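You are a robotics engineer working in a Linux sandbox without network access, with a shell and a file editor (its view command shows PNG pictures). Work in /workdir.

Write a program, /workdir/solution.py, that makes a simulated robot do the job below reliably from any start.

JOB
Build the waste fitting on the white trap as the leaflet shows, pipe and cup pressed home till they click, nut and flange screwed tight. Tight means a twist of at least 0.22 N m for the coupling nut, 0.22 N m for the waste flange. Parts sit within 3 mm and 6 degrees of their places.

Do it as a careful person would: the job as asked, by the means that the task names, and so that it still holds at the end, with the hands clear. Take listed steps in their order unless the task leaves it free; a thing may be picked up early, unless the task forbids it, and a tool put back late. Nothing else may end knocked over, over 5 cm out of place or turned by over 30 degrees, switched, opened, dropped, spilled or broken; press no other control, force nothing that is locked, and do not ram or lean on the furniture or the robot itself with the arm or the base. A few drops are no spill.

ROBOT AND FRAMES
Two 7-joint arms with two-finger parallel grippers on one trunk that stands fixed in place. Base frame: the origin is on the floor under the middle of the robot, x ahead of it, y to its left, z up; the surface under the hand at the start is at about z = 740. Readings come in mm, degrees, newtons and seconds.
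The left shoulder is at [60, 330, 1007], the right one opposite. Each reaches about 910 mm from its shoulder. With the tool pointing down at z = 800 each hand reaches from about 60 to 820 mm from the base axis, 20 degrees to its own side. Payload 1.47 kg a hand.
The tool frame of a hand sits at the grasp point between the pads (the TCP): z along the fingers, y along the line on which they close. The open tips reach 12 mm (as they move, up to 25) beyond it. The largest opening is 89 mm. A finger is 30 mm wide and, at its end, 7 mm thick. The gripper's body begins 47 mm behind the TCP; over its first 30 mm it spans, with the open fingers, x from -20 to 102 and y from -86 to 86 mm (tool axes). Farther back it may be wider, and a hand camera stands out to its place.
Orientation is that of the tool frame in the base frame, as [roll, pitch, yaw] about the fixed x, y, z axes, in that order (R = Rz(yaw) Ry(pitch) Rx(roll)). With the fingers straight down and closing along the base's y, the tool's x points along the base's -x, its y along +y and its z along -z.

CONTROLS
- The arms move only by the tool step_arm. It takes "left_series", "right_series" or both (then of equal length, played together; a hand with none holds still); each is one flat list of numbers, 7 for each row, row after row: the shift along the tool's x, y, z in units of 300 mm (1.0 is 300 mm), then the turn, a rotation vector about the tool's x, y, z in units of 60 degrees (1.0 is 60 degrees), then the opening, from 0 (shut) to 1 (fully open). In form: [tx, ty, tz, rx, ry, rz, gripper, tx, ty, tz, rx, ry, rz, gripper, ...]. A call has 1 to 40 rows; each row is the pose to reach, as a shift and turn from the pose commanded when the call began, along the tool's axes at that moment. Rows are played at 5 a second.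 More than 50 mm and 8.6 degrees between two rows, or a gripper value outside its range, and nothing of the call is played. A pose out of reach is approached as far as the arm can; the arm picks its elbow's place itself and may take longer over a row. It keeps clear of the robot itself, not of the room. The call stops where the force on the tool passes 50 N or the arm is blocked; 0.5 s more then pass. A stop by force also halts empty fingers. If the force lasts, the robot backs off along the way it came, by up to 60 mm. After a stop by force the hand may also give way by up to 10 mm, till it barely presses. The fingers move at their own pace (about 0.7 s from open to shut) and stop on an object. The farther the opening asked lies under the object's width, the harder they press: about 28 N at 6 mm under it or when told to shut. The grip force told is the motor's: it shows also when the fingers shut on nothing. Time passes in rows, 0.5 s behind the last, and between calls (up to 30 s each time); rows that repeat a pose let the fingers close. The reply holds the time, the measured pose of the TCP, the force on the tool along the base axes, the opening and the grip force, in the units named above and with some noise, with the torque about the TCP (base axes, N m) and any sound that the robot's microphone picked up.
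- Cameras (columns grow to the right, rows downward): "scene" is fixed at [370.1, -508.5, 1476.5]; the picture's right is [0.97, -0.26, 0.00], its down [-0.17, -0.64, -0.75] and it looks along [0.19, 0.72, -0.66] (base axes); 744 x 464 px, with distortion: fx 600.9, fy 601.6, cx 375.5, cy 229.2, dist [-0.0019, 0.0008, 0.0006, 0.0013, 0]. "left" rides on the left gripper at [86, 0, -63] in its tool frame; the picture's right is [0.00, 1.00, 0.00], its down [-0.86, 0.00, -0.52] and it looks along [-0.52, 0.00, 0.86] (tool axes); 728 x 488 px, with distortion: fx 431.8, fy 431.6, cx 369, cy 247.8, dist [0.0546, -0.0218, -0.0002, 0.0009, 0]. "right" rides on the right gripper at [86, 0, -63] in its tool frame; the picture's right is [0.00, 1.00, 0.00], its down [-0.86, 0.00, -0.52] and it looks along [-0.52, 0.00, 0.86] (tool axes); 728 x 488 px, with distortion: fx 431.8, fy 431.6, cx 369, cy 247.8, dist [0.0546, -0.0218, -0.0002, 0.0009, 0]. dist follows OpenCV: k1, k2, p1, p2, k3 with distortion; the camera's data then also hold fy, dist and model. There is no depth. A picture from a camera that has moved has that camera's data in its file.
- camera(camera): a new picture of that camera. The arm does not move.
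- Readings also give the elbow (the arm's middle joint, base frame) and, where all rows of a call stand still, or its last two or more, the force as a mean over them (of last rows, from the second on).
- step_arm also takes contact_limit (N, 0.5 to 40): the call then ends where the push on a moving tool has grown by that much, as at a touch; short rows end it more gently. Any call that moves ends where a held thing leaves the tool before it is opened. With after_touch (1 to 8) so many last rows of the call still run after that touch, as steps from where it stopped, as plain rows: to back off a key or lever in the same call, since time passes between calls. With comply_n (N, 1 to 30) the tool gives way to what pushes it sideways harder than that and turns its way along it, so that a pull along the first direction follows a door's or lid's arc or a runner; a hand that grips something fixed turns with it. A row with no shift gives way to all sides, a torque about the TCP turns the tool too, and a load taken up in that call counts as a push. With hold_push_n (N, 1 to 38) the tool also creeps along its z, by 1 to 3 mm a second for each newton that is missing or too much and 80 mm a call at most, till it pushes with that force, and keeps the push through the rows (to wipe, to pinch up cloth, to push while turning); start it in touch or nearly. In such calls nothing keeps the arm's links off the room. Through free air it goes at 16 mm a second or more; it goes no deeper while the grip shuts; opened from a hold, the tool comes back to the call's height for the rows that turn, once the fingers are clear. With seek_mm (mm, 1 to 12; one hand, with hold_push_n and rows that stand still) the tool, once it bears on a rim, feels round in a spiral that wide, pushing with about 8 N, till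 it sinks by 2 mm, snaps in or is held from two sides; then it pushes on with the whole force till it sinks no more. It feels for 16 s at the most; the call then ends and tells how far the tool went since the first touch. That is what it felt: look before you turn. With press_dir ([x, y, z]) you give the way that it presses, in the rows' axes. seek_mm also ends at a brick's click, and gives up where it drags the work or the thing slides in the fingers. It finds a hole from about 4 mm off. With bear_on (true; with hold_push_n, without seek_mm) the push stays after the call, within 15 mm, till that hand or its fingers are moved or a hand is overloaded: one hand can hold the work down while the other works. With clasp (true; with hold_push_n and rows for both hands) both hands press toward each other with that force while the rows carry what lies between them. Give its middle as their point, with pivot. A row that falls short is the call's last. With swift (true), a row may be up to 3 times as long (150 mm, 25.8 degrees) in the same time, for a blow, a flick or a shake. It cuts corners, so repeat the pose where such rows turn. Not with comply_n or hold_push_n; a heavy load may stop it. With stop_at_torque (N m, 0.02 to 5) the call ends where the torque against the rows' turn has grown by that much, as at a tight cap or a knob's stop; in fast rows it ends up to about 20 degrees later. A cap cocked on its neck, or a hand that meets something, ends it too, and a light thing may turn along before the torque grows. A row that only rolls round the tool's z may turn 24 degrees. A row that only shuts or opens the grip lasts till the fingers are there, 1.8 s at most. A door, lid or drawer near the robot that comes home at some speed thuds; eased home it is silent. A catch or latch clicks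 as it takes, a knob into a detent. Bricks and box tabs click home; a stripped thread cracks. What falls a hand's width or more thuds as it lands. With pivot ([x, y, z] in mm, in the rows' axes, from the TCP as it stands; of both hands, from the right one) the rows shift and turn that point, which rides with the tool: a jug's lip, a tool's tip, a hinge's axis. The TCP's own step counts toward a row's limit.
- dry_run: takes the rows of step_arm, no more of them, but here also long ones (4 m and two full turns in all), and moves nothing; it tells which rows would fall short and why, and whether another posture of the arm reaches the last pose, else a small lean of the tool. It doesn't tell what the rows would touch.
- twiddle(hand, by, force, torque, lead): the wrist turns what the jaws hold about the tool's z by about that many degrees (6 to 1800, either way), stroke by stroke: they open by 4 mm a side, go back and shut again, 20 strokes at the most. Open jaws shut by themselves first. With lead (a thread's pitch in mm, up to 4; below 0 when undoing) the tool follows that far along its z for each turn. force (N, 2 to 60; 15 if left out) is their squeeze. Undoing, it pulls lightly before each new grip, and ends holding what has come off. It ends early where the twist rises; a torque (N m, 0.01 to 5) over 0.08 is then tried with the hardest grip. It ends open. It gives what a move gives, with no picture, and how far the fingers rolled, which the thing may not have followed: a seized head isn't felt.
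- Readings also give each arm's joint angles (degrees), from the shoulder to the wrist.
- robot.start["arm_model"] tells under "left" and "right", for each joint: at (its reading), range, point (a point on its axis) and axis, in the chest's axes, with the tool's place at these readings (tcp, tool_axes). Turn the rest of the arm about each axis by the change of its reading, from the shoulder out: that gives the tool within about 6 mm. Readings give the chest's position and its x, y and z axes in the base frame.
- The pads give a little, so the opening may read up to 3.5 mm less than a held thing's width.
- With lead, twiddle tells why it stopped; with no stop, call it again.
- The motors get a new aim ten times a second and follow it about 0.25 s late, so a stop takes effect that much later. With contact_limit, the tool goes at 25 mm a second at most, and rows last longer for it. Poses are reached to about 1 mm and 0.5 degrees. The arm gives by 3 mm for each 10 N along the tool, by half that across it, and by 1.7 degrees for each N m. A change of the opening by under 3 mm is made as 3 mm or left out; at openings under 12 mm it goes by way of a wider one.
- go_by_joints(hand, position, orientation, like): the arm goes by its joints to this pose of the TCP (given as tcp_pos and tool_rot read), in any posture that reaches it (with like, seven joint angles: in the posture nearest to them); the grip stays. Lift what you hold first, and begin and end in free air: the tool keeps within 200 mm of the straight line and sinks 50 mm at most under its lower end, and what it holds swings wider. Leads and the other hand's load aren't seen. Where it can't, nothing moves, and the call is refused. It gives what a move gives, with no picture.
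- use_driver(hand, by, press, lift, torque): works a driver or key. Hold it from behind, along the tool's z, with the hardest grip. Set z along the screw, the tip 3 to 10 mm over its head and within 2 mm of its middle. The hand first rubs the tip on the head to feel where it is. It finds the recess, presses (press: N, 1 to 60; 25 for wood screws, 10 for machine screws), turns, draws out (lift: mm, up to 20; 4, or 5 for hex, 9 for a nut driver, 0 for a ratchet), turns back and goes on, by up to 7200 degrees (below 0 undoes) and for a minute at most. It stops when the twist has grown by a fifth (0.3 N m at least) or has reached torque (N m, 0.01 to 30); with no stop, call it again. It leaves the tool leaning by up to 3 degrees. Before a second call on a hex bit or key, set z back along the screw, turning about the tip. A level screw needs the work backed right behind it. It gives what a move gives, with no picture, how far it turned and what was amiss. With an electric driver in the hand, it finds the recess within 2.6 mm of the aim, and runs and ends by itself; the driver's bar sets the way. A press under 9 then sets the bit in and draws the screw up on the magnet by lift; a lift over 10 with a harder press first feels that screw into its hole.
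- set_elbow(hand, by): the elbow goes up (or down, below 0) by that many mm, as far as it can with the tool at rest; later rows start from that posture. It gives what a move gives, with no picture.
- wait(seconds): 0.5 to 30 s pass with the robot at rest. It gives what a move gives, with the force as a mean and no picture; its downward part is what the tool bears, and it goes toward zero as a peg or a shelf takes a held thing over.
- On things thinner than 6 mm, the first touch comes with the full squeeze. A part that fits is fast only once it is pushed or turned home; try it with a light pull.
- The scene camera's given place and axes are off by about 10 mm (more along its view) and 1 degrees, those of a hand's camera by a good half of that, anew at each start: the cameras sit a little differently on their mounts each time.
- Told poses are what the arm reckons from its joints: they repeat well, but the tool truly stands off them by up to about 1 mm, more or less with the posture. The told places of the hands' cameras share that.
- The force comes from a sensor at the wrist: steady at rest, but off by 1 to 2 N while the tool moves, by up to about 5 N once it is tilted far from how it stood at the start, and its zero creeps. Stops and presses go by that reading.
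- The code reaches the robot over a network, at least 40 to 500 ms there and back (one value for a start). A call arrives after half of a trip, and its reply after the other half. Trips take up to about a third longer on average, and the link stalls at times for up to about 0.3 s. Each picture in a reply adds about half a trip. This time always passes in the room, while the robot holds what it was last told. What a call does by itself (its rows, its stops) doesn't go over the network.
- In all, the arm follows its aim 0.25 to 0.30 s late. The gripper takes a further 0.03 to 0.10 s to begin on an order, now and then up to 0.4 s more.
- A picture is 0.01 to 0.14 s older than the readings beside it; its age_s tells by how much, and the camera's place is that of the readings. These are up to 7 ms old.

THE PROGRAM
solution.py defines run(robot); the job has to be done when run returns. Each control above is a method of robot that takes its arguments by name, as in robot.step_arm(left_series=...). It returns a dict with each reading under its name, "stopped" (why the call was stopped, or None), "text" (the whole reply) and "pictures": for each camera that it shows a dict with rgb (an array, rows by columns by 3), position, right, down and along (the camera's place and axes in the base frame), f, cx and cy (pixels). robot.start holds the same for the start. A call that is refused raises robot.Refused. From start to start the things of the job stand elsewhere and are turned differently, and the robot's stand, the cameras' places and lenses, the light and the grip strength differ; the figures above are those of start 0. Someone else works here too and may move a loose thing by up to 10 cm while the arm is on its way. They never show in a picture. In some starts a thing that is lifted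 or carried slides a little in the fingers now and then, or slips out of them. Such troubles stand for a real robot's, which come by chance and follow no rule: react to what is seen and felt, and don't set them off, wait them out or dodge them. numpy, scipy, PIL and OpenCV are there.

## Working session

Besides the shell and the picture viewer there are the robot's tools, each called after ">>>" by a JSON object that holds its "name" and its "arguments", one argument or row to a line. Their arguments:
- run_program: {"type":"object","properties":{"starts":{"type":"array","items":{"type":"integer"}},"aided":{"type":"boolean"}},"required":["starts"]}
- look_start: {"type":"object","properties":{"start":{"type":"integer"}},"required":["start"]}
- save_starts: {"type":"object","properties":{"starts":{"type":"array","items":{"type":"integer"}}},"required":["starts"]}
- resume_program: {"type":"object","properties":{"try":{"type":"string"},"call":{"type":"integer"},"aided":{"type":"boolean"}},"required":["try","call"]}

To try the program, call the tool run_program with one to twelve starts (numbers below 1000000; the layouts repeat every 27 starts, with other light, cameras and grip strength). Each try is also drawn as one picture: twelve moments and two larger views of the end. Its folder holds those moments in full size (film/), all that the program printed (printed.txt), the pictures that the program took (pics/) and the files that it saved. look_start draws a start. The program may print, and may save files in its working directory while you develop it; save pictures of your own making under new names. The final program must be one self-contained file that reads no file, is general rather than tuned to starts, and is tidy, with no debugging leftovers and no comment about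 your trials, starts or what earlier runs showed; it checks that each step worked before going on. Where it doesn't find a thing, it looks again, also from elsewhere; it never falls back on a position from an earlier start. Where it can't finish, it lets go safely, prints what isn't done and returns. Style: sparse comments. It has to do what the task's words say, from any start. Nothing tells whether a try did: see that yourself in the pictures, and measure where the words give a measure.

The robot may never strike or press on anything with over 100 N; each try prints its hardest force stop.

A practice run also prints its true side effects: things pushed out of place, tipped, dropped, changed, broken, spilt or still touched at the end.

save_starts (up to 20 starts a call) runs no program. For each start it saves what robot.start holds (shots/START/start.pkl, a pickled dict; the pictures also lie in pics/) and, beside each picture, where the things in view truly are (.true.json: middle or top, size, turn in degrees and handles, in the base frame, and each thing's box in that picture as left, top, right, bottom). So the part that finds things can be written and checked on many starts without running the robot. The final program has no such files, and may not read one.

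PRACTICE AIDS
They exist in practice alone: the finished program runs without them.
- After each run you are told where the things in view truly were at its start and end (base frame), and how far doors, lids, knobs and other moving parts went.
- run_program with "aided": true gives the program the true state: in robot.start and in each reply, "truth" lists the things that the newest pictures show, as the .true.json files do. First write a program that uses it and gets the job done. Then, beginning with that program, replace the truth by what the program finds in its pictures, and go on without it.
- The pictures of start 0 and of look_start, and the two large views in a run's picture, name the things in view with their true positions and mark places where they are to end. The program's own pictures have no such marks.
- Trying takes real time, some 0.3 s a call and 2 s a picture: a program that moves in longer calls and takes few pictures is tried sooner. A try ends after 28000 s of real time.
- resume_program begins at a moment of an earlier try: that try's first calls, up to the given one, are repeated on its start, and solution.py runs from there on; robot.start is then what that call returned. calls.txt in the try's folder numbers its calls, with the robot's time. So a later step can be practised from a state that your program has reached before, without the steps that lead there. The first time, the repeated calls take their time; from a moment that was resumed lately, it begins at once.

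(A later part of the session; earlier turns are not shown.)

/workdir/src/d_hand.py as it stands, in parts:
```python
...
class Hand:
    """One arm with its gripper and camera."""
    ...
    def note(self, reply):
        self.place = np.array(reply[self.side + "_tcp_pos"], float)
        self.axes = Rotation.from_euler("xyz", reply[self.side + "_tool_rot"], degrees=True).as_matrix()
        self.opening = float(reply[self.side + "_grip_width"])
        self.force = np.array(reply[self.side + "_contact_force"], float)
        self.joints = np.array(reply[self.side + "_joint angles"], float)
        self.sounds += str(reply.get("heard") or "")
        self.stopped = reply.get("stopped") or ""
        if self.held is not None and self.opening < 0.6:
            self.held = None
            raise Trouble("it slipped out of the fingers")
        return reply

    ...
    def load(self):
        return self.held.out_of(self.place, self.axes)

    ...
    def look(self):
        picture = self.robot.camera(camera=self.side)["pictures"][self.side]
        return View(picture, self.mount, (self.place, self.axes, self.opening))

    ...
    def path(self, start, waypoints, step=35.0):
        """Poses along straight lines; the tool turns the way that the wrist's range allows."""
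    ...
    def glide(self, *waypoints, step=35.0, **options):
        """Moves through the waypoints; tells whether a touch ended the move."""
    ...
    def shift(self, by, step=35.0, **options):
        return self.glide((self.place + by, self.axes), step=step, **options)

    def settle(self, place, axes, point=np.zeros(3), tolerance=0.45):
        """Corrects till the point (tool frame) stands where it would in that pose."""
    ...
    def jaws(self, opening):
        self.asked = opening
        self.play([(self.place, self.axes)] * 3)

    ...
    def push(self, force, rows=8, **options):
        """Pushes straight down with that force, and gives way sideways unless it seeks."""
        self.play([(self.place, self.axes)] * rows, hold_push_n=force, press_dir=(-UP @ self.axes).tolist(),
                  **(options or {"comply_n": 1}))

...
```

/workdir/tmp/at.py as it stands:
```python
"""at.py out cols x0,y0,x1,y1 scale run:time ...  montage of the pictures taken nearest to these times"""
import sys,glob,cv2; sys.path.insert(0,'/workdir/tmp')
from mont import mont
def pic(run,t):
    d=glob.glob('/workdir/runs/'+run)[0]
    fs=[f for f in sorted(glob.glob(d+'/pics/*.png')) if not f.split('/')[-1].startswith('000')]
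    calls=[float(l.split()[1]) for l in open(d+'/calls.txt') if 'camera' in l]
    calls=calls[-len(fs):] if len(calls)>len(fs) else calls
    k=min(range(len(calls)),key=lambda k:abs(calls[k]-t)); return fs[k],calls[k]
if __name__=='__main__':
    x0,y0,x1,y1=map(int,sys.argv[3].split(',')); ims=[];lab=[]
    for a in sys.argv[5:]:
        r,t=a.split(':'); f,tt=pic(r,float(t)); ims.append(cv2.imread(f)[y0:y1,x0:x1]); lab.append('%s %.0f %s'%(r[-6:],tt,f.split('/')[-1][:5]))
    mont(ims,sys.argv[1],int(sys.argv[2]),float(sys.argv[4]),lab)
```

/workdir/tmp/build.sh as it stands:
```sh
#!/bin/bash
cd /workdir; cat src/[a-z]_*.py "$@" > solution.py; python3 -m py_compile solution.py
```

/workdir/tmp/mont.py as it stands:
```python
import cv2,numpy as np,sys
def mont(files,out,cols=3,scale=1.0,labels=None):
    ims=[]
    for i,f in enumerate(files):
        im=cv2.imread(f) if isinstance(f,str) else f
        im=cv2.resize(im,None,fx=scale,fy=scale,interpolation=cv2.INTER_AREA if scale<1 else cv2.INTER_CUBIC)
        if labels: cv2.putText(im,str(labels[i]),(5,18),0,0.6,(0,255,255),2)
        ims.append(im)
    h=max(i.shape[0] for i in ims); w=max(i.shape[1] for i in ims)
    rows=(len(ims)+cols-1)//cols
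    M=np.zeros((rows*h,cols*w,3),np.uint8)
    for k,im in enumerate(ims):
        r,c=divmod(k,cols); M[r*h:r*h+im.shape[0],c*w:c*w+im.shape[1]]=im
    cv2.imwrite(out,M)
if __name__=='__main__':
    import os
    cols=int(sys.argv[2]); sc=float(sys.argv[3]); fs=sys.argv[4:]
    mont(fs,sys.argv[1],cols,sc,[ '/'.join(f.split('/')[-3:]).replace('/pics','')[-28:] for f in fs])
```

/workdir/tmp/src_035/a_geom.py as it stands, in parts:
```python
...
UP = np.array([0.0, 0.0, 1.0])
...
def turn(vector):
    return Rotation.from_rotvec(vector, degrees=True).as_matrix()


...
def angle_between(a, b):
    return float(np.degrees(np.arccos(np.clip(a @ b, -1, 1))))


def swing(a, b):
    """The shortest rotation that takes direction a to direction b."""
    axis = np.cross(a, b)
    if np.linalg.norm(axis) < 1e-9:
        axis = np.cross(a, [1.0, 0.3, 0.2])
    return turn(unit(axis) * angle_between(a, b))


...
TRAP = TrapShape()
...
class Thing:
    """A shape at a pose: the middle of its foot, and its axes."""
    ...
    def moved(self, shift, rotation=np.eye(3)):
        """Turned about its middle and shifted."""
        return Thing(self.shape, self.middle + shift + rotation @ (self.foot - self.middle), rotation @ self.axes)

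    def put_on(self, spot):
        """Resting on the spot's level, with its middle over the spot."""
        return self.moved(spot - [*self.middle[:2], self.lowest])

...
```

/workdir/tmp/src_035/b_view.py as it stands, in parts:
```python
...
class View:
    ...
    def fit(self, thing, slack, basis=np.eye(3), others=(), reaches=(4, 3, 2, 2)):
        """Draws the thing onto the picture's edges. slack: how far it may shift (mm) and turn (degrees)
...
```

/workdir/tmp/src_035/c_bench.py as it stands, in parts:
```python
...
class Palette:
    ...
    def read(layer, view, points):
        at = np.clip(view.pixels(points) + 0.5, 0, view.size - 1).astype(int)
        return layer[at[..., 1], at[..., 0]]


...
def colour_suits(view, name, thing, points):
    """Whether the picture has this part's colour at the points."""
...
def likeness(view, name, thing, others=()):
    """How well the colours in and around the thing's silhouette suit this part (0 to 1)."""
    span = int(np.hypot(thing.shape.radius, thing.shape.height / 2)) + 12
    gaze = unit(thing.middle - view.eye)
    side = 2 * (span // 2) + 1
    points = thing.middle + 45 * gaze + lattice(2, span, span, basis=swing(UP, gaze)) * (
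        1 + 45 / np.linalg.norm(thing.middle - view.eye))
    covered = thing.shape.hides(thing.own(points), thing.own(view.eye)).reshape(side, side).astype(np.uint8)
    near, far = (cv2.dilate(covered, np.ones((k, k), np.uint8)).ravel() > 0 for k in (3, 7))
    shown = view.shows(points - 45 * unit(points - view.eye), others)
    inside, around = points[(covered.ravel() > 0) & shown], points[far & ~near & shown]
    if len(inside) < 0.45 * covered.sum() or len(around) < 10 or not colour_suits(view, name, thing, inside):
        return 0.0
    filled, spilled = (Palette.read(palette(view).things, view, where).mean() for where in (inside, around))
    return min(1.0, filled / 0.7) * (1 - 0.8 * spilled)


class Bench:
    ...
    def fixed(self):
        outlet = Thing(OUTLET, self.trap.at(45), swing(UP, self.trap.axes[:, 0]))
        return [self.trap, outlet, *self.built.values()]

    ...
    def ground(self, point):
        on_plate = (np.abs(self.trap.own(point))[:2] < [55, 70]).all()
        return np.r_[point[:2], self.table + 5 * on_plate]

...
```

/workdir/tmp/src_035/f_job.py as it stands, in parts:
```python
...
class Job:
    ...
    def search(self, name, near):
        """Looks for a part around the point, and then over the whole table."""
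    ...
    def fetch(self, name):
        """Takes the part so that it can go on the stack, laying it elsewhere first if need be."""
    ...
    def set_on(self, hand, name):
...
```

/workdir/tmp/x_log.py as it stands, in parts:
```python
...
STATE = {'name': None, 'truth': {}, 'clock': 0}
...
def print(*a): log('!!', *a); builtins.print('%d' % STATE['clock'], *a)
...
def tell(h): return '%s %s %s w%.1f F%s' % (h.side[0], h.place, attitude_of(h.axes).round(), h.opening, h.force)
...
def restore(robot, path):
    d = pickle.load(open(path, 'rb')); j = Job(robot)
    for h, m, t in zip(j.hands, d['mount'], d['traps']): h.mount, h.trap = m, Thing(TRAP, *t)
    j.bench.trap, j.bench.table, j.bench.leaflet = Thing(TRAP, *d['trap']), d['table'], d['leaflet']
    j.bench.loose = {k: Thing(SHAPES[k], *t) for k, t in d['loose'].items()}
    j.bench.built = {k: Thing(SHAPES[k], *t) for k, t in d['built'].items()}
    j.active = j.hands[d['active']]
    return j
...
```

>>> {"name": "run_program", "arguments": {
  "starts": [4,1],
  "aided": true
}}

```text
start 4: the program crashed; ended at 171 s after 84 calls; force stops 0; side effects: none; picture: runs/036_start4/film.png
truly, at the start (base frame, mm): pipe seal middle [575.0, 217.0, 744.0], turned -130.0 degrees; waste gasket middle [514.0, -177.0, 744.0], turned 122.0 degrees; basin plug middle [716.0, -178.0, 755.0], turned -174.0 degrees; tail pipe middle [589.0, 125.0, 756.0], turned 127.0 degrees; coupling nut middle [716.0, 96.0, 751.0], turned -170.0 degrees; waste cup middle [611.0, -172.0, 762.0], turned -142.0 degrees; waste flange middle [705.0, -384.0, 754.0], turned 136.0 degrees
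truly, at the end (base frame, mm): pipe seal middle [575.0, 217.0, 744.0], turned -130.0 degrees; waste gasket middle [514.0, -177.0, 744.0], turned 122.0 degrees; tail pipe middle [600.0, -50.0, 842.0], turned 62.0 degrees; coupling nut middle [716.0, 96.0, 751.0], turned -170.0 degrees; waste cup middle [611.0, -172.0, 762.0], turned -142.0 degrees; leaflet middle [903.0, -97.0, 873.0], turned -91.0 degrees
Traceback (most recent call last):
  File "solution.py", line 1395, in run
    h = job.fetch('seal')
  File "solution.py", line 1156, in fetch
    self.take(name, grasp)
    ~~~~~~~~~^^^^^^^^^^^^^
  File "solution.py", line 1351, in new
    r = old(self, *a, **k)
  File "solution.py", line 1104, in take
    raise Trouble("it is no longer where it was")
<run_path>.Trouble: it is no longer where it was

start 1: the program crashed; ended at 170 s after 89 calls; force stops 0; side effects: none; picture: runs/036_start1/film.png
truly, at the start (base frame, mm): pipe seal middle [470.0, 196.0, 744.0], turned -40.0 degrees; waste gasket middle [766.0, 97.0, 744.0], turned 134.0 degrees; basin plug middle [656.0, -135.0, 755.0], turned -79.0 degrees; tail pipe middle [711.0, 269.0, 756.0], turned 3.0 degrees; coupling nut middle [573.0, -83.0, 751.0], turned -146.0 degrees; waste cup middle [482.0, 90.0, 762.0], turned 125.0 degrees; waste flange middle [642.0, -266.0, 754.0], turned -38.0 degrees
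truly, at the end (base frame, mm): pipe seal middle [470.0, 196.0, 744.0], turned -40.0 degrees; waste gasket middle [766.0, 97.0, 744.0], turned 134.0 degrees; basin plug middle [656.0, -135.0, 755.0], turned -79.0 degrees; tail pipe middle [650.0, 50.0, 842.0], turned -119.0 degrees; coupling nut middle [573.0, -83.0, 751.0], turned -146.0 degrees; waste cup middle [482.0, 90.0, 762.0], turned 125.0 degrees; waste flange middle [642.0, -266.0, 754.0], turned -38.0 degrees
Traceback (most recent call last):
  File "solution.py", line 1395, in run
    h = job.fetch('seal')
  File "solution.py", line 1156, in fetch
    self.take(name, grasp)
    ~~~~~~~~~^^^^^^^^^^^^^
  File "solution.py", line 1351, in new
    r = old(self, *a, **k)
  File "solution.py", line 1104, in take
    raise Trouble("it is no longer where it was")
<run_path>.Trouble: it is no longer where it was
```

```bash
cd /workdir; tail -4 runs/036_start4/log.txt; tail -3 runs/036_start1/log.txt; tail -2 runs/036_start4/calls.txt; python3 tmp/at.py tmp/m.png 2 0,0,728,488 1 036_start4:171 036_start1:170
```

```text
 154   push 20  tips [  0.2  -0.5 138.3] w 21.5 [-0.6  0.4 19. ]
 158   stack [ 0.   0.3 64.4] 0.71 err [-1.2  0.3 -2.2] tilt 1/0
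 158 state seal after call 81
 158 take right [583.3 200.8 769.8] [45. 40.  0.] effort 125
 165   stack [-0.7  0.4 64.5] 0.68 err [-0.9  0.4 -1.5] tilt 1/0
 165 state seal after call 87
 165 take left [468.7 214.  770.5] [-15.  40.   0.] effort 125
83 171.0 s step_arm
84 171.2 s camera
```

View /workdir/tmp/m.png

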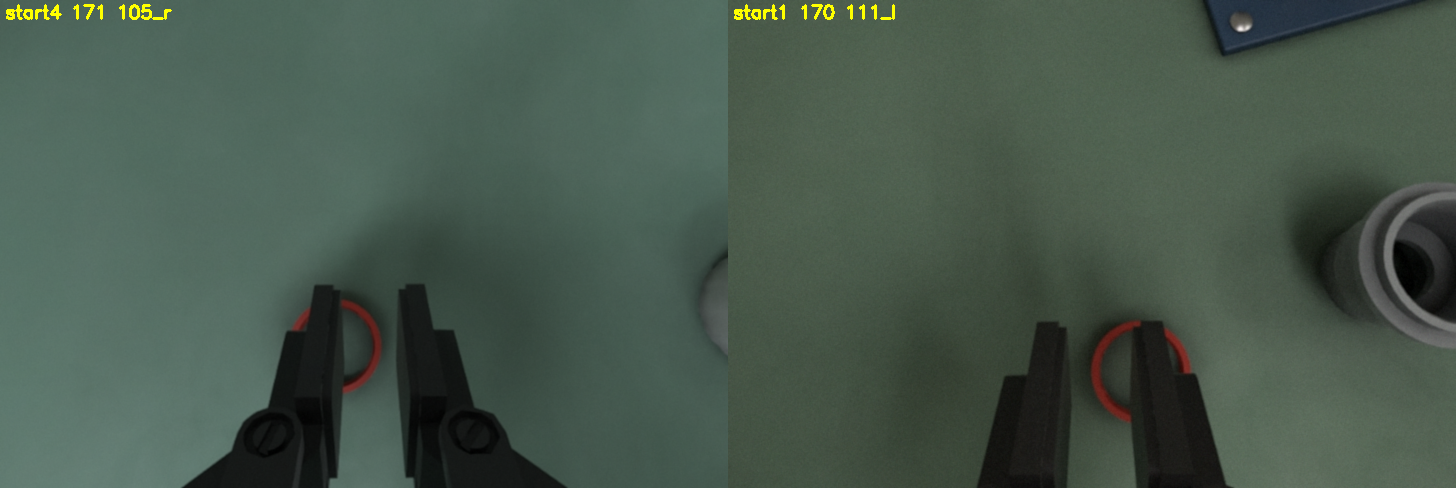

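```bash
cd /workdir && python3 - <<'EOF'
p='src/c_bench.py'; s=open(p).read()
s=s.replace('''    if len(inside) < 0.45 * covered.sum() or len(around) < 10 or not colour_suits(view, name, thing, inside):''','''    least = 0.2 if np.linalg.norm(thing.middle - view.hand[0]) < 110 else 0.45
    if len(inside) < least * covered.sum() or len(around) < 10 or not colour_suits(view, name, thing, inside):''')
open(p,'w').write(s)
EOF
cat > tmp/x4.py <<'EOF'

import glob
def resumed(robot, pattern):
    for f in sorted(glob.glob('/workdir/runs/' + pattern), reverse=True):
        j = restore(robot, f)
        d = pickle.load(open(f, 'rb'))
        if np.linalg.norm((j.active.place - j.active.trap.foot)[:2]) < 20: return j
def run(robot):
    job = resumed(robot, '036*/state_seal.pkl'); STATE['name'] = 'seal'
    def tr(h):
        h.look(); t = STATE['truth'].get('seal'); return t and (np.array(t['centre']) - h.trap.foot, t['tilt'])
    h = job.fetch('seal')
    print('held', h.opening, tr(h))
    def let_go(hand, name):
        print('rest', tell(hand), tr(hand)); hand.push(9); print('pushed', tell(hand), tr(hand))
        hand.held = None
        hand.jaws(12); print('open', tell(hand), tr(hand)); hand.shift(30 * UP, step=6); print('up', tr(hand))
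    job.let_go = let_go
    try: job.set_on(h, 'seal')
    except Trouble as t: print(t)
EOF
tmp/build.sh tmp/x_log.py tmp/x4.py; ls runs/036_start4
```

```text
calls.txt
film
film.png
log.txt
pics
printed.txt
solution.py
state_pipe.pkl
state_seal.pkl
```

>>> {"name": "resume_program", "arguments": {
  "try": "036_start4",
  "call": 81,
  "aided": true
}}

```text
start 4: the program ran to its end; ended at 201 s after 28 calls; force stops 0; side effects: none; picture: runs/037_start4/film.png
truly, at the start (base frame, mm): pipe seal middle [575.0, 217.0, 744.0], turned -130.0 degrees; waste gasket middle [514.0, -177.0, 744.0], turned 122.0 degrees; basin plug middle [716.0, -178.0, 755.0], turned -174.0 degrees; tail pipe middle [589.0, 125.0, 756.0], turned 127.0 degrees; coupling nut middle [716.0, 96.0, 751.0], turned -170.0 degrees; waste cup middle [611.0, -172.0, 762.0], turned -142.0 degrees; waste flange middle [705.0, -384.0, 754.0], turned 136.0 degrees
truly, at the end (base frame, mm): pipe seal middle [600.0, -50.0, 879.0], turned -149.0 degrees; waste gasket middle [514.0, -177.0, 744.0], turned 122.0 degrees; basin plug middle [716.0, -178.0, 755.0], turned -174.0 degrees; tail pipe middle [600.0, -50.0, 842.0], turned 62.0 degrees; coupling nut middle [716.0, 96.0, 751.0], turned -170.0 degrees; waste cup middle [611.0, -172.0, 762.0], turned -142.0 degrees; leaflet middle [903.0, -97.0, 873.0], turned -91.0 degrees
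181 held 3.5 (array([-25.4, 266.7,  66.1]), 3)
193 rest r [604.2 -68.8 907.8] [29. 41.  1.] w2.8 F[0.3 0.8 0.5] (array([ -1.4,   0.7, 141.1]), 5)
196 pushed r [604.8 -69.  906.3] [30. 42.  1.] w2.8 F[0.3 0.  8.5] (array([ -0.4,   0.7, 140.1]), 5)
198 open r [604.8 -69.  906.5] [30. 42.  0.] w12.0 F[0.2 0.7 0.4] (array([ -0.4,   0.7, 140.1]), 5)
200 up (array([ -0.4,   0.7, 140.1]), 5)
```

```bash
cd /workdir && cat runs/037_start4/log.txt | cut -c1-150; python3 - <<'EOF'
import glob,sys,cv2
sys.path.insert(0,'tmp')
from mont import mont
fs=sorted(glob.glob('runs/037_start4/pics/*right.png'))[-8:]
mont([cv2.imread(f)[200:460,220:500] for f in fs],'tmp/m.png',4,1.4,[f[-13:] for f in fs])
EOF
```

```text
 158   >> ['taken']
 158   >> ['taken']
 158 take right [583.3 200.8 769.8] [45. 40.  0.] effort 125
 181   load [-0.2 -0.2 -0.7] turn 0.7 [0.85, 0.86] w 3.5 err [ 0.6 -0.5 -1.5] tilt 1/3
 181 !! held 3.5 (array([-25.4, 266.7,  66.1]), 3)
 185   load [-2.  -0.   3.2] turn 0.9 [0.64, 0.76] w 2.8 err [ 0.7 -0.2 -2.3] tilt 1/4
 187   load [-0.2  0.4 -0.1] turn 0.1 [0.74, 0.72] w 2.8 err [ 0.6 -0.5 -2.2] tilt 1/4
 193 !! rest r [604.2 -68.8 907.8] [29. 41.  1.] w2.8 F[0.3 0.8 0.5] (array([ -1.4,   0.7, 141.1]), 5)
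 196   push 9  tips [ 18.6 -10.  149.3] w 2.8 [0.3 0.  8.5]
 196 !! pushed r [604.8 -69.  906.3] [30. 42.  1.] w2.8 F[0.3 0.  8.5] (array([ -0.4,   0.7, 140.1]), 5)
 198 !! open r [604.8 -69.  906.5] [30. 42.  0.] w12.0 F[0.2 0.7 0.4] (array([ -0.4,   0.7, 140.1]), 5)
 200 !! up (array([ -0.4,   0.7, 140.1]), 5)
```

View /workdir/tmp/m.png

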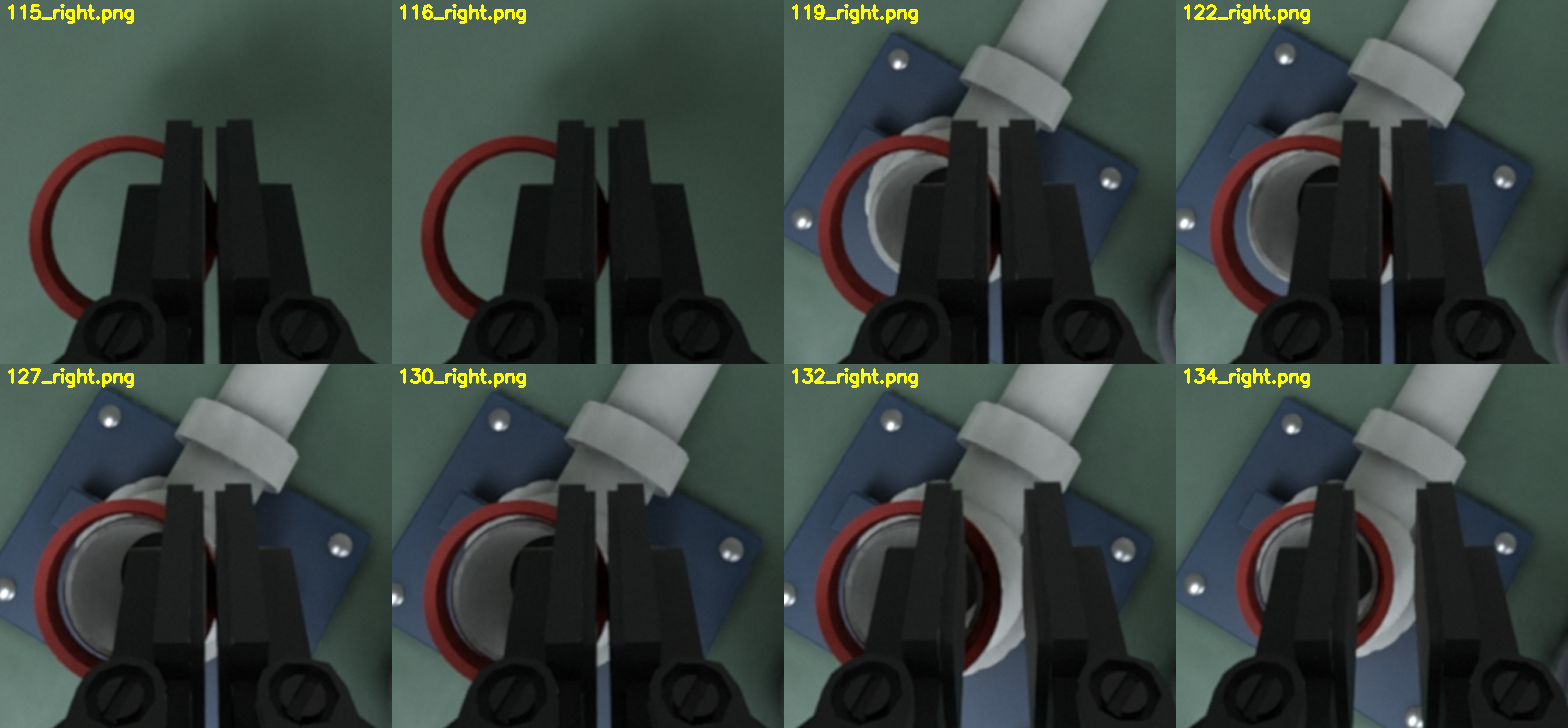

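```bash
cd /workdir && for s in 0 1 2 3 4 5; do echo "--- $s"; awk '/==/{n=$3} / load /{print n, $0}' runs/035_start$s/log.txt | python3 -c "
import sys,re,numpy as np
n=0
for l in sys.stdin:
    v=np.array(re.search(r'load \[(.*?)\]',l).group(1).split(),float); t=float(re.search(r'turn (\S+)',l).group(1)); n+=1
    e=re.search(r'err \[(.*?)\]',l); e=np.array(e.group(1).split(),float) if e else np.zeros(3)
    if np.linalg.norm(v)>1.3 or t>2 or np.linalg.norm(e)>2.2: print(l.strip()[:140])
print(n,'loads')"; grep -h "heard: thud\|left the tool" runs/035_start$s/log.txt | head -4; done
```

```text
--- 0
6 loads
--- 1
6 loads
 163   >> ['stopped in row 5 (left hand): the held thing left the tool']
--- 2
plug  708   load [-0.1  0.4 -0.1] turn 0.5 [0.63, 0.63] w 39.6 err [-1.6 -0.8 -1.4] tilt 1/1
plug  715   load [-0.4 -0.4  0.2] turn 0.1 [0.65, 0.49] w 39.6 err [-1.7 -1.  -1.2] tilt 1/1
22 loads
 502   >> ['stopped in row 5 (left hand): the held thing left the tool']
--- 3
seal  254   load [-0.6 -0.4 -1.2] turn 0.4 [0.75, 0.75] w 12.0 err [-0.3  0.4  0.3] tilt 0/0
7 loads
 320   >> ['heard: thud']
 324   >> ['heard: thud, thud']
--- 4
12 loads
--- 5
21 loads
 206   >> ['stopped in row 8 (left hand): the held thing left the tool']
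```

```bash
cd /workdir && cat > tmp/x4.py <<'EOF'

import glob
def resumed(robot, pattern):
    for f in sorted(glob.glob('/workdir/runs/' + pattern), reverse=True):
        j = restore(robot, f)
        if np.linalg.norm((j.active.place - j.active.trap.foot)[:2]) < 20: return j
def run(robot):
    global SEAL_LEAN
    job = resumed(robot, '036*/state_seal.pkl'); STATE['name'] = 'seal'
    def tr(h, tag):
        v = h.look(); t = STATE['truth'].get('seal')
        th, sup = v.fit(h.load, [3, 1, 3, 5, 5, 0.3], h.axes, job.bench.fixed(), reaches=(5, 4, 3, 2, 2))
        corner = h.tips - 15 * h.axes[:, 0]
        print(tag, 'w', h.opening, 'truth', np.array(t['centre'])[2] - corner[2], t['tilt'], 'fit', th.middle - corner, 'tilt %.1f' % angle_between(th.axis, UP), 'sup %.2f' % sup)
    for SEAL_LEAN in (45, 33):
        h = job.fetch('seal')
        tr(h, 'lifted %d' % SEAL_LEAN)
        h.note(robot.wait(seconds=20)); tr(h, 'waited')
        p, a = h.place.copy(), h.axes.copy()
        for k in range(2):
            h.glide((p + [0, 0, 120], a), (p + [-100, -50, 120], turn(UP * -40) @ a), (p + [0, 0, 120], a), (p, a)); tr(h, 'moved')
        h.note(robot.wait(seconds=30)); tr(h, 'waited')
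        h.shift(-45 * UP, step=10); h.shift(-25 * UP, step=2, contact_limit=3)
        laid = h.load; h.held = None; h.jaws(14); h.shift(60 * UP); job.bench.loose['seal'] = laid.moved(0, swing(laid.axis, UP)).put_on(job.bench.ground(laid.middle))
EOF
tmp/build.sh tmp/x_log.py tmp/x4.py
```

```text
(no output)
```

>>> {"name": "resume_program", "arguments": {
  "try": "036_start4",
  "call": 81,
  "aided": true
}}

```text
start 4: the program crashed; ended at 182 s after 10 calls; force stops 0; side effects: none; picture: runs/038_start4/film.png
truly, at the start (base frame, mm): pipe seal middle [575.0, 217.0, 744.0], turned -130.0 degrees; waste gasket middle [514.0, -177.0, 744.0], turned 122.0 degrees; basin plug middle [716.0, -178.0, 755.0], turned -174.0 degrees; tail pipe middle [589.0, 125.0, 756.0], turned 127.0 degrees; coupling nut middle [716.0, 96.0, 751.0], turned -170.0 degrees; waste cup middle [611.0, -172.0, 762.0], turned -142.0 degrees; waste flange middle [705.0, -384.0, 754.0], turned 136.0 degrees
truly, at the end (base frame, mm): pipe seal middle [580.0, 220.0, 744.0], turned -127.0 degrees; waste gasket middle [514.0, -177.0, 744.0], turned 122.0 degrees; tail pipe middle [600.0, -50.0, 842.0], turned 62.0 degrees; coupling nut middle [716.0, 96.0, 751.0], turned -170.0 degrees; waste cup middle [611.0, -172.0, 762.0], turned -142.0 degrees; leaflet middle [903.0, -97.0, 873.0], turned -91.0 degrees
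Traceback (most recent call last):
  File "solution.py", line 1406, in run
    h = job.fetch('seal')
  File "solution.py", line 1157, in fetch
    self.take(name, grasp)
    ~~~~~~~~~^^^^^^^^^^^^^
  File "solution.py", line 1352, in new
    r = old(self, *a, **k)
  File "solution.py", line 1123, in take
    hand.shift(HOVER * UP, step=15)
    ~~~~~~~~~~^^^^^^^^^^^^^^^^^^^^^
  File "solution.py", line 773, in shift
    return self.glide((self.place + by, self.axes), step=step, **options)
           ~~~~~~~~~~^^^^^^^^^^^^^^^^^^^^^^^^^^^^^^^^^^^^^^^^^^^^^^^^^^^^
  File "solution.py", line 762, in glide
    self.play(poses[:count], **options)
    ~~~~~~~~~^^^^^^^^^^^^^^^^^^^^^^^^^^
  File "solution.py", line 737, in play
    self.note(self.robot.step_arm(**{self.side + "_series": series}, **options))
    ~~~~~~~~~^^^^^^^^^^^^^^^^^^^^^^^^^^^^^^^^^^^^^^^^^^^^^^^^^^^^^^^^^^^^^^^^^^^
  File "solution.py", line 1352, in new
    r = old(self, *a, **k)
  File "solution.py", line 1338, in _loud
    return _note(self, reply)
  File "solution.py", line 714, in note
    raise Trouble("it slipped out of the fingers")
<run_path>.Trouble: it slipped out of the fingers
```

View /workdir/runs/038_start4/film.png

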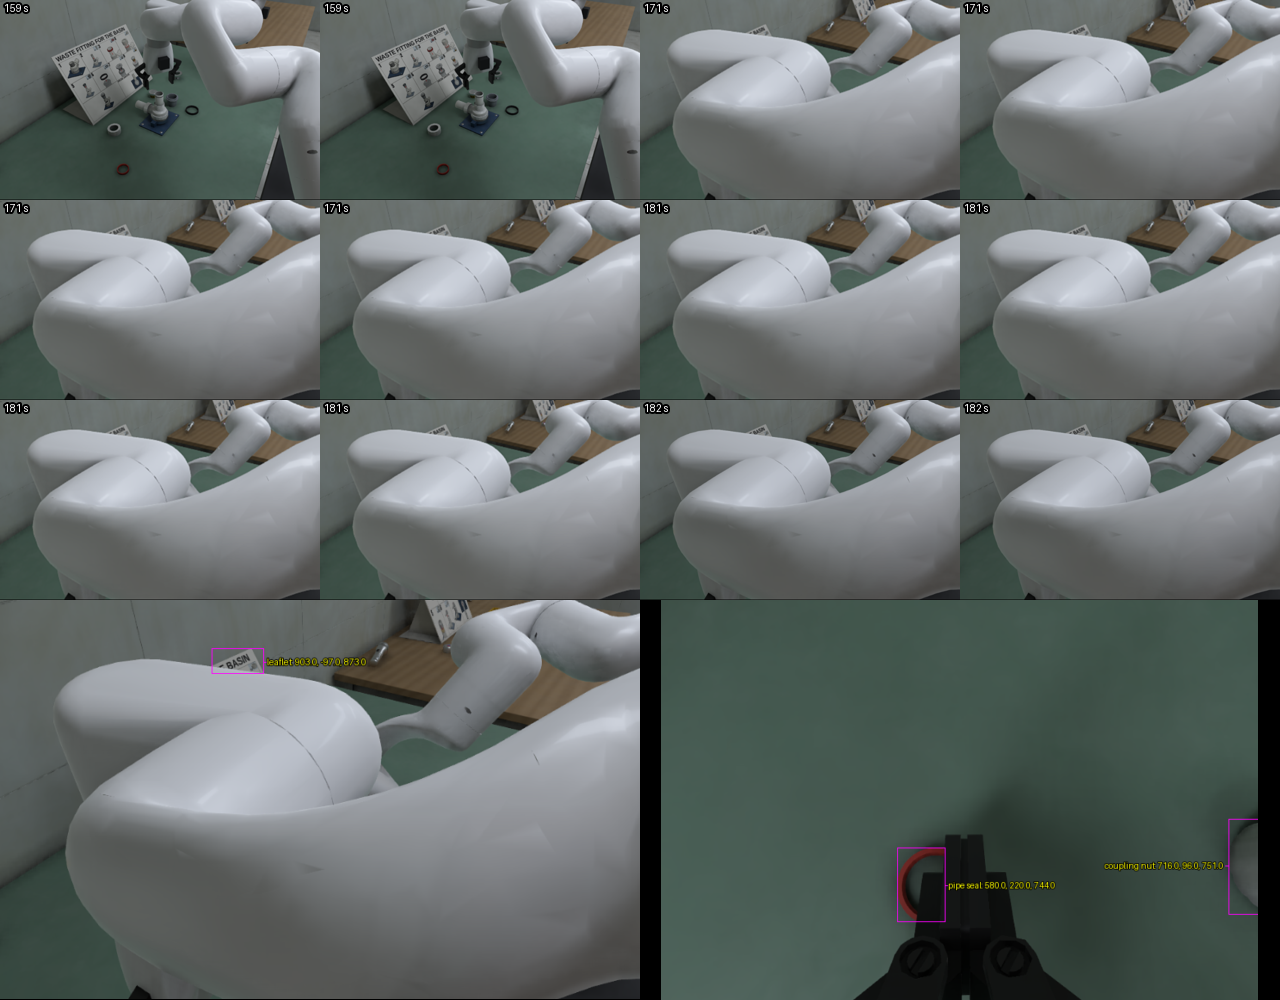

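```bash
cd /workdir; cp tmp/src_035/e_plan.py src/e_plan.py; sed -i 's/self.opening < 0.6:/self.opening < 4:/' src/d_hand.py
grep -n "18[3-9]\.[0-9] s" runs/035_start4/calls.txt; grep -n "19[0-4]\.[0-9] s" runs/035_start0/calls.txt;  grep -n "19[0-5]\.[0-9] s" runs/035_start1/calls.txt; grep -n "26[3-8]\.[0-9] s" runs/035_start3/calls.txt
cat > tmp/x4.py <<'EOF'

def run(robot):
    h = Hand(robot, 'left'); h.asked = 0
    def tr(tag):
        h.look(); t = STATE['truth'].get('seal')
        print(tag, 'w', h.opening, 'z', h.place[2], 'F', h.force @ h.axes, 'ring', t and ((np.array(t['centre']) - p0) @ h.axes, t['tilt']))
    p0 = h.place.copy()
    tr('start'); h.push(9); tr('push')
    for w in (15, 18, 21, 26): h.jaws(w); tr('open')
    h.shift(10 * UP, step=3); tr('up')
EOF
tmp/build.sh tmp/x_log.py tmp/x4.py
```

```text
93:93 183.7 s step_arm
94:94 184.6 s step_arm
95:95 186.7 s step_arm
96:96 189.1 s step_arm
113:113 191.1 s step_arm
114:114 193.3 s step_arm
101:101 190.5 s step_arm
102:102 192.4 s step_arm
103:103 194.8 s step_arm
136:136 265.1 s step_arm
137:137 267.6 s step_arm
```

>>> {"name": "resume_program", "arguments": {
  "try": "035_start4",
  "call": 95,
  "aided": true
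}}

```text
start 4: the program crashed; ended at 190 s after 2 calls; force stops 0; side effects: wa pipe is still touched; wa seal is still touched; picture: runs/039_start4/film.png
truly, at the start (base frame, mm): pipe seal middle [575.0, 217.0, 744.0], turned -130.0 degrees; waste gasket middle [514.0, -177.0, 744.0], turned 122.0 degrees; basin plug middle [716.0, -178.0, 755.0], turned -174.0 degrees; tail pipe middle [589.0, 125.0, 756.0], turned 127.0 degrees; coupling nut middle [716.0, 96.0, 751.0], turned -170.0 degrees; waste cup middle [611.0, -172.0, 762.0], turned -142.0 degrees; waste flange middle [705.0, -384.0, 754.0], turned 136.0 degrees
truly, at the end (base frame, mm): pipe seal middle [600.0, -51.0, 880.0], turned -150.0 degrees; waste gasket middle [514.0, -177.0, 744.0], turned 122.0 degrees; basin plug middle [716.0, -178.0, 755.0], turned -174.0 degrees; tail pipe middle [600.0, -50.0, 842.0], turned 59.0 degrees; coupling nut middle [716.0, 96.0, 751.0], turned -170.0 degrees; waste cup middle [611.0, -172.0, 762.0], turned -142.0 degrees; waste flange middle [705.0, -384.0, 754.0], turned 136.0 degrees; leaflet middle [903.0, -97.0, 873.0], turned -91.0 degrees
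186 start w 11.5 z 903.6 F [-0.6  0.1 -0.8] ring (array([  0.4, -13.7,  22.6]), 1)
Traceback (most recent call last):
  File "solution.py", line 1395, in run
    tr('start'); h.push(9); tr('push')
                 ~~~~~~^^^
  File "solution.py", line 1350, in new
    if after: after(self, r, *a, **k)
              ~~~~~^^^^^^^^^^^^^^^^^^
  File "solution.py", line 1366, in <lambda>
    wrapm(Hand, 'push', after=lambda h, r, f, *a, **k: f > 2 and log('  push', f, k or '', 'tips', h.tips - h.trap.foot, 'w', h.opening, h.force))
                                                                                                            ^^^^^^^^^^^
AttributeError: 'NoneType' object has no attribute 'foot'
```

>>> {"name": "resume_program", "arguments": {
  "try": "035_start1",
  "call": 102,
  "aided": true
}}

```text
start 1: the program crashed; ended at 195 s after 2 calls; force stops 0; side effects: wa pipe is still touched; wa seal is still touched; picture: runs/040_start1/film.png
truly, at the start (base frame, mm): pipe seal middle [470.0, 196.0, 744.0], turned -40.0 degrees; waste gasket middle [766.0, 97.0, 744.0], turned 134.0 degrees; basin plug middle [656.0, -135.0, 755.0], turned -79.0 degrees; tail pipe middle [711.0, 269.0, 756.0], turned 3.0 degrees; coupling nut middle [573.0, -83.0, 751.0], turned -146.0 degrees; waste cup middle [482.0, 90.0, 762.0], turned 125.0 degrees; waste flange middle [642.0, -266.0, 754.0], turned -38.0 degrees
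truly, at the end (base frame, mm): pipe seal middle [650.0, 50.0, 881.0], turned -47.0 degrees; waste gasket middle [766.0, 97.0, 744.0], turned 134.0 degrees; basin plug middle [656.0, -135.0, 755.0], turned -79.0 degrees; tail pipe middle [650.0, 50.0, 842.0], turned -121.0 degrees; coupling nut middle [573.0, -83.0, 751.0], turned -146.0 degrees; waste cup middle [482.0, 90.0, 762.0], turned 125.0 degrees; waste flange middle [642.0, -266.0, 754.0], turned -38.0 degrees; leaflet middle [944.0, 67.0, 873.0], turned -96.0 degrees
192 start w 11.6 z 903.6 F [ 0.4 -0.3  0. ] ring (array([-0.1, 14.1, 22.7]), 1)
Traceback (most recent call last):
  File "solution.py", line 1395, in run
    tr('start'); h.push(9); tr('push')
                 ~~~~~~^^^
  File "solution.py", line 1350, in new
    if after: after(self, r, *a, **k)
              ~~~~~^^^^^^^^^^^^^^^^^^
  File "solution.py", line 1366, in <lambda>
    wrapm(Hand, 'push', after=lambda h, r, f, *a, **k: f > 2 and log('  push', f, k or '', 'tips', h.tips - h.trap.foot, 'w', h.opening, h.force))
                                                                                                            ^^^^^^^^^^^
AttributeError: 'NoneType' object has no attribute 'foot'
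```

```bash
cd /workdir && cat > tmp/x4.py <<'EOF'

def run(robot):
    h = Hand(robot, 'left'); h.asked = 0
    p0, a0 = h.place.copy(), h.axes.copy()
    h.look(); c = np.array(STATE['truth']['seal']['centre'])
    s = np.sign((c - p0) @ a0[:, 1]); inward = s * a0[:, 1]
    centre = p0 + 13.9 * inward + 24.9 * a0[:, 2]
    h.trap = Thing(TRAP, [*centre[:2], 740])
    def tr(tag):
        h.look(); t = STATE['truth'].get('seal'); d = np.array(t['centre']) - h.trap.foot
        print(tag, 'w', h.opening, 'z', h.place[2], 'Fin %.1f Fz %.1f' % (h.force @ inward, h.force[2]), 'ring in %.1f z %.0f tilt %s' % (d @ inward, d[2], t['tilt']))
        return d[2]
    for roll in ROLLS:
        if roll:
            R = turn(np.cross(inward, UP) * roll)
            pivot = centre - 17 * inward
            p, a = pivot + R @ (p0 - pivot), R @ a0
            h.settle(p + 8 * UP, a); h.settle(p + 3 * UP, a); h.shift(-12 * UP, step=1.5, contact_limit=3)
        tr('roll %d' % roll); h.push(9); tr('push')
        for w in (15, 18, 21, 26): h.jaws(w); tr(' open')
        h.shift(14 * UP, step=3)
        if tr('up') < 146: return
        h.jaws(0)
ROLLS = (0, 7, 12)
EOF
tmp/build.sh tmp/x_log.py tmp/x4.py
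```

```text
(no output)
```

>>> {"name": "resume_program", "arguments": {
  "try": "035_start4",
  "call": 95,
  "aided": true
}}

```text
start 4: the program ran to its end; ended at 246 s after 56 calls; force stops 0; side effects: wa seal is still touched; picture: runs/041_start4/film.png
truly, at the start (base frame, mm): pipe seal middle [575.0, 217.0, 744.0], turned -130.0 degrees; waste gasket middle [514.0, -177.0, 744.0], turned 122.0 degrees; basin plug middle [716.0, -178.0, 755.0], turned -174.0 degrees; tail pipe middle [589.0, 125.0, 756.0], turned 127.0 degrees; coupling nut middle [716.0, 96.0, 751.0], turned -170.0 degrees; waste cup middle [611.0, -172.0, 762.0], turned -142.0 degrees; waste flange middle [705.0, -384.0, 754.0], turned 136.0 degrees
truly, at the end (base frame, mm): pipe seal middle [598.0, -51.0, 888.0], turned -151.0 degrees; waste gasket middle [514.0, -177.0, 744.0], turned 122.0 degrees; basin plug middle [716.0, -178.0, 755.0], turned -174.0 degrees; tail pipe middle [600.0, -50.0, 842.0], turned 59.0 degrees; coupling nut middle [716.0, 96.0, 751.0], turned -170.0 degrees; waste cup middle [611.0, -172.0, 762.0], turned -142.0 degrees; waste flange middle [705.0, -384.0, 754.0], turned 136.0 degrees; leaflet middle [903.0, -97.0, 873.0], turned -91.0 degrees
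186 roll 0 w 11.5 z 903.6 Fin -0.1 Fz 0.8 ring in -0.7 z 141 tilt 1
189 push w 11.5 z 902.9 Fin 0.3 Fz 8.0 ring in -0.6 z 140 tilt 1
192  open w 14.5 z 903.1 Fin -1.5 Fz 0.7 ring in 0.7 z 140 tilt 1
193  open w 18.0 z 903.1 Fin -2.6 Fz 0.5 ring in 0.7 z 140 tilt 1
195  open w 20.8 z 903.1 Fin -2.5 Fz 0.5 ring in 1.6 z 140 tilt 3
197  open w 26.0 z 904.1 Fin -0.5 Fz 2.3 ring in 4.3 z 142 tilt 4
199 up w 26.0 z 910.4 Fin -0.1 Fz 0.3 ring in 7.6 z 147 tilt 0
211 roll 7 w 11.5 z 902.1 Fin -0.3 Fz 1.0 ring in 0.2 z 141 tilt 7
214 push w 11.5 z 901.7 Fin 0.5 Fz 8.4 ring in 0.2 z 141 tilt 7
216  open w 14.5 z 901.8 Fin -1.9 Fz 0.0 ring in 0.2 z 141 tilt 6
218  open w 17.2 z 901.4 Fin -2.3 Fz -0.6 ring in 0.2 z 141 tilt 4
220  open w 21.5 z 902.3 Fin -1.2 Fz 1.3 ring in 1.6 z 142 tilt 2
222  open w 26.8 z 903.0 Fin -0.4 Fz 2.6 ring in 5.2 z 143 tilt 2
224 up w 26.5 z 908.6 Fin -0.1 Fz 0.2 ring in 7.6 z 149 tilt 5
231 roll 12 w 11.5 z 901.1 Fin -0.1 Fz 1.2 ring in -2.0 z 141 tilt 9
234 push w 11.5 z 900.7 Fin -0.0 Fz 8.8 ring in -2.0 z 141 tilt 10
236  open w 14.8 z 900.9 Fin -1.4 Fz 0.1 ring in 0.2 z 141 tilt 10
238  open w 17.5 z 900.5 Fin -1.8 Fz -0.1 ring in 0.2 z 141 tilt 8
240  open w 21.2 z 900.2 Fin -2.2 Fz -0.8 ring in 0.7 z 142 tilt 5
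241  open w 26.5 z 900.6 Fin -1.8 Fz 0.4 ring in 1.6 z 142 tilt 4
244 up w 26.5 z 907.9 Fin -0.5 Fz 0.2 ring in 6.8 z 150 tilt 10
```

>>> {"name": "resume_program", "arguments": {
  "try": "035_start1",
  "call": 102,
  "aided": true
}}

```text
start 1: the program ran to its end; ended at 206 s after 14 calls; force stops 0; side effects: none; picture: runs/042_start1/film.png
truly, at the start (base frame, mm): pipe seal middle [470.0, 196.0, 744.0], turned -40.0 degrees; waste gasket middle [766.0, 97.0, 744.0], turned 134.0 degrees; basin plug middle [656.0, -135.0, 755.0], turned -79.0 degrees; tail pipe middle [711.0, 269.0, 756.0], turned 3.0 degrees; coupling nut middle [573.0, -83.0, 751.0], turned -146.0 degrees; waste cup middle [482.0, 90.0, 762.0], turned 125.0 degrees; waste flange middle [642.0, -266.0, 754.0], turned -38.0 degrees
truly, at the end (base frame, mm): pipe seal middle [649.0, 49.0, 878.0], turned -49.0 degrees; waste gasket middle [766.0, 97.0, 744.0], turned 134.0 degrees; basin plug middle [656.0, -135.0, 755.0], turned -79.0 degrees; tail pipe middle [650.0, 50.0, 842.0], turned -121.0 degrees; coupling nut middle [573.0, -83.0, 751.0], turned -146.0 degrees; waste cup middle [482.0, 90.0, 762.0], turned 125.0 degrees; waste flange middle [642.0, -266.0, 754.0], turned -38.0 degrees; leaflet middle [944.0, 67.0, 873.0], turned -96.0 degrees
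192 roll 0 w 11.6 z 903.6 Fin -0.3 Fz 0.0 ring in 0.7 z 141 tilt 1
195 push w 11.6 z 903.2 Fin -0.2 Fz 8.5 ring in 0.7 z 141 tilt 1
197  open w 14.4 z 903.0 Fin -2.5 Fz 0.3 ring in 0.7 z 141 tilt 1
199  open w 18.0 z 902.8 Fin -2.8 Fz 0.0 ring in 0.7 z 141 tilt 1
201  open w 20.8 z 903.4 Fin -0.9 Fz 1.0 ring in 2.9 z 138 tilt 12
203  open w 26.0 z 903.4 Fin -0.1 Fz -0.1 ring in 2.9 z 138 tilt 12
205 up w 26.0 z 909.1 Fin -0.3 Fz -0.3 ring in 2.0 z 138 tilt 12
```

```bash
cd /workdir; python3 - <<'EOF'
s=open('tmp/x4.py').read()
s=s[:s.index("    for roll in ROLLS")]+'''    def again():
        h.jaws(0); h.settle(p0 + 6 * UP, a0); h.shift(-12 * UP, step=1.5, contact_limit=3)
    h.push(10); tr('push'); h.jaws(14.6); tr('open')
    for k in range(3): h.shift(3 * UP, step=1); z = tr(' up')
    if z < 143: return
    again(); h.push(10); h.jaws(17.5); tr('open')
    for k in range(3): h.shift(3 * UP, step=1); z = tr(' up')
    if z < 143: return
    again(); h.push(10); h.jaws(16); tr('open')
    p, a = h.place.copy(), h.axes.copy()
    for k, yaw in enumerate((20, -20, 0)):
        R = turn(UP * yaw); h.glide((centre + R @ (p - centre), R @ a), step=2); tr(' yaw %d' % yaw); print(STATE['truth']['seal']['yaw'] if 'yaw' in STATE['truth']['seal'] else STATE['truth']['seal'].keys())
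    for k in range(2): h.shift(4 * UP, step=1); z = tr(' up')
'''
open('tmp/x4.py','w').write(s)
EOF
tmp/build.sh tmp/x_log.py tmp/x4.py
```

```text
(no output)
```

>>> {"name": "resume_program", "arguments": {
  "try": "035_start4",
  "call": 95,
  "aided": true
}}

```text
start 4: the program ran to its end; ended at 197 s after 11 calls; force stops 0; side effects: wa seal is still touched; picture: runs/043_start4/film.png
truly, at the start (base frame, mm): pipe seal middle [575.0, 217.0, 744.0], turned -130.0 degrees; waste gasket middle [514.0, -177.0, 744.0], turned 122.0 degrees; basin plug middle [716.0, -178.0, 755.0], turned -174.0 degrees; tail pipe middle [589.0, 125.0, 756.0], turned 127.0 degrees; coupling nut middle [716.0, 96.0, 751.0], turned -170.0 degrees; waste cup middle [611.0, -172.0, 762.0], turned -142.0 degrees; waste flange middle [705.0, -384.0, 754.0], turned 136.0 degrees
truly, at the end (base frame, mm): pipe seal middle [600.0, -49.0, 880.0], turned -150.0 degrees; waste gasket middle [514.0, -177.0, 744.0], turned 122.0 degrees; basin plug middle [716.0, -178.0, 755.0], turned -174.0 degrees; tail pipe middle [600.0, -50.0, 842.0], turned 59.0 degrees; coupling nut middle [716.0, 96.0, 751.0], turned -170.0 degrees; waste cup middle [611.0, -172.0, 762.0], turned -142.0 degrees; waste flange middle [705.0, -384.0, 754.0], turned 136.0 degrees; leaflet middle [903.0, -97.0, 873.0], turned -91.0 degrees
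189 push w 11.5 z 902.9 Fin -0.0 Fz 9.2 ring in -0.6 z 140 tilt 1
191 open w 14.5 z 903.1 Fin -1.4 Fz 0.8 ring in 0.7 z 140 tilt 1
193  up w 14.8 z 902.7 Fin -1.1 Fz 5.2 ring in 0.7 z 140 tilt 1
195  up w 14.8 z 902.9 Fin -0.9 Fz 1.9 ring in 0.2 z 140 tilt 1
196  up w 14.8 z 903.1 Fin -0.6 Fz -0.7 ring in 1.0 z 140 tilt 0
```

```bash
cd /workdir; python3 - <<'EOF'
s=open('tmp/x4.py').read()
s=s[:s.index("    def again")]+'''    def again():
        h.jaws(0); h.settle(p0 + 6 * UP, a0); h.shift(-12 * UP, step=1.5, contact_limit=3)
    def lift():
        while h.place[2] < p0[2] + 7:
            h.shift(3.5 * UP, step=1); z = tr(' up')
        return z < 143
    h.push(10); h.jaws(14.6); tr('open')
    if lift(): return
    again(); h.push(10); h.jaws(17.5); tr('open')
    if lift(): return
    again(); h.push(10); h.jaws(16); tr('open')
    p, a = h.place.copy(), h.axes.copy()
    for k, yaw in enumerate((20, -20, 0)):
        R = turn(UP * yaw); h.glide((centre + R @ (p - centre), R @ a), step=2); tr(' yaw %d' % yaw); print(STATE['truth']['seal'].get('yaw'))
    lift()
'''
open('tmp/x4.py','w').write(s)
EOF
tmp/build.sh tmp/x_log.py tmp/x4.py
```

```text
(no output)
```

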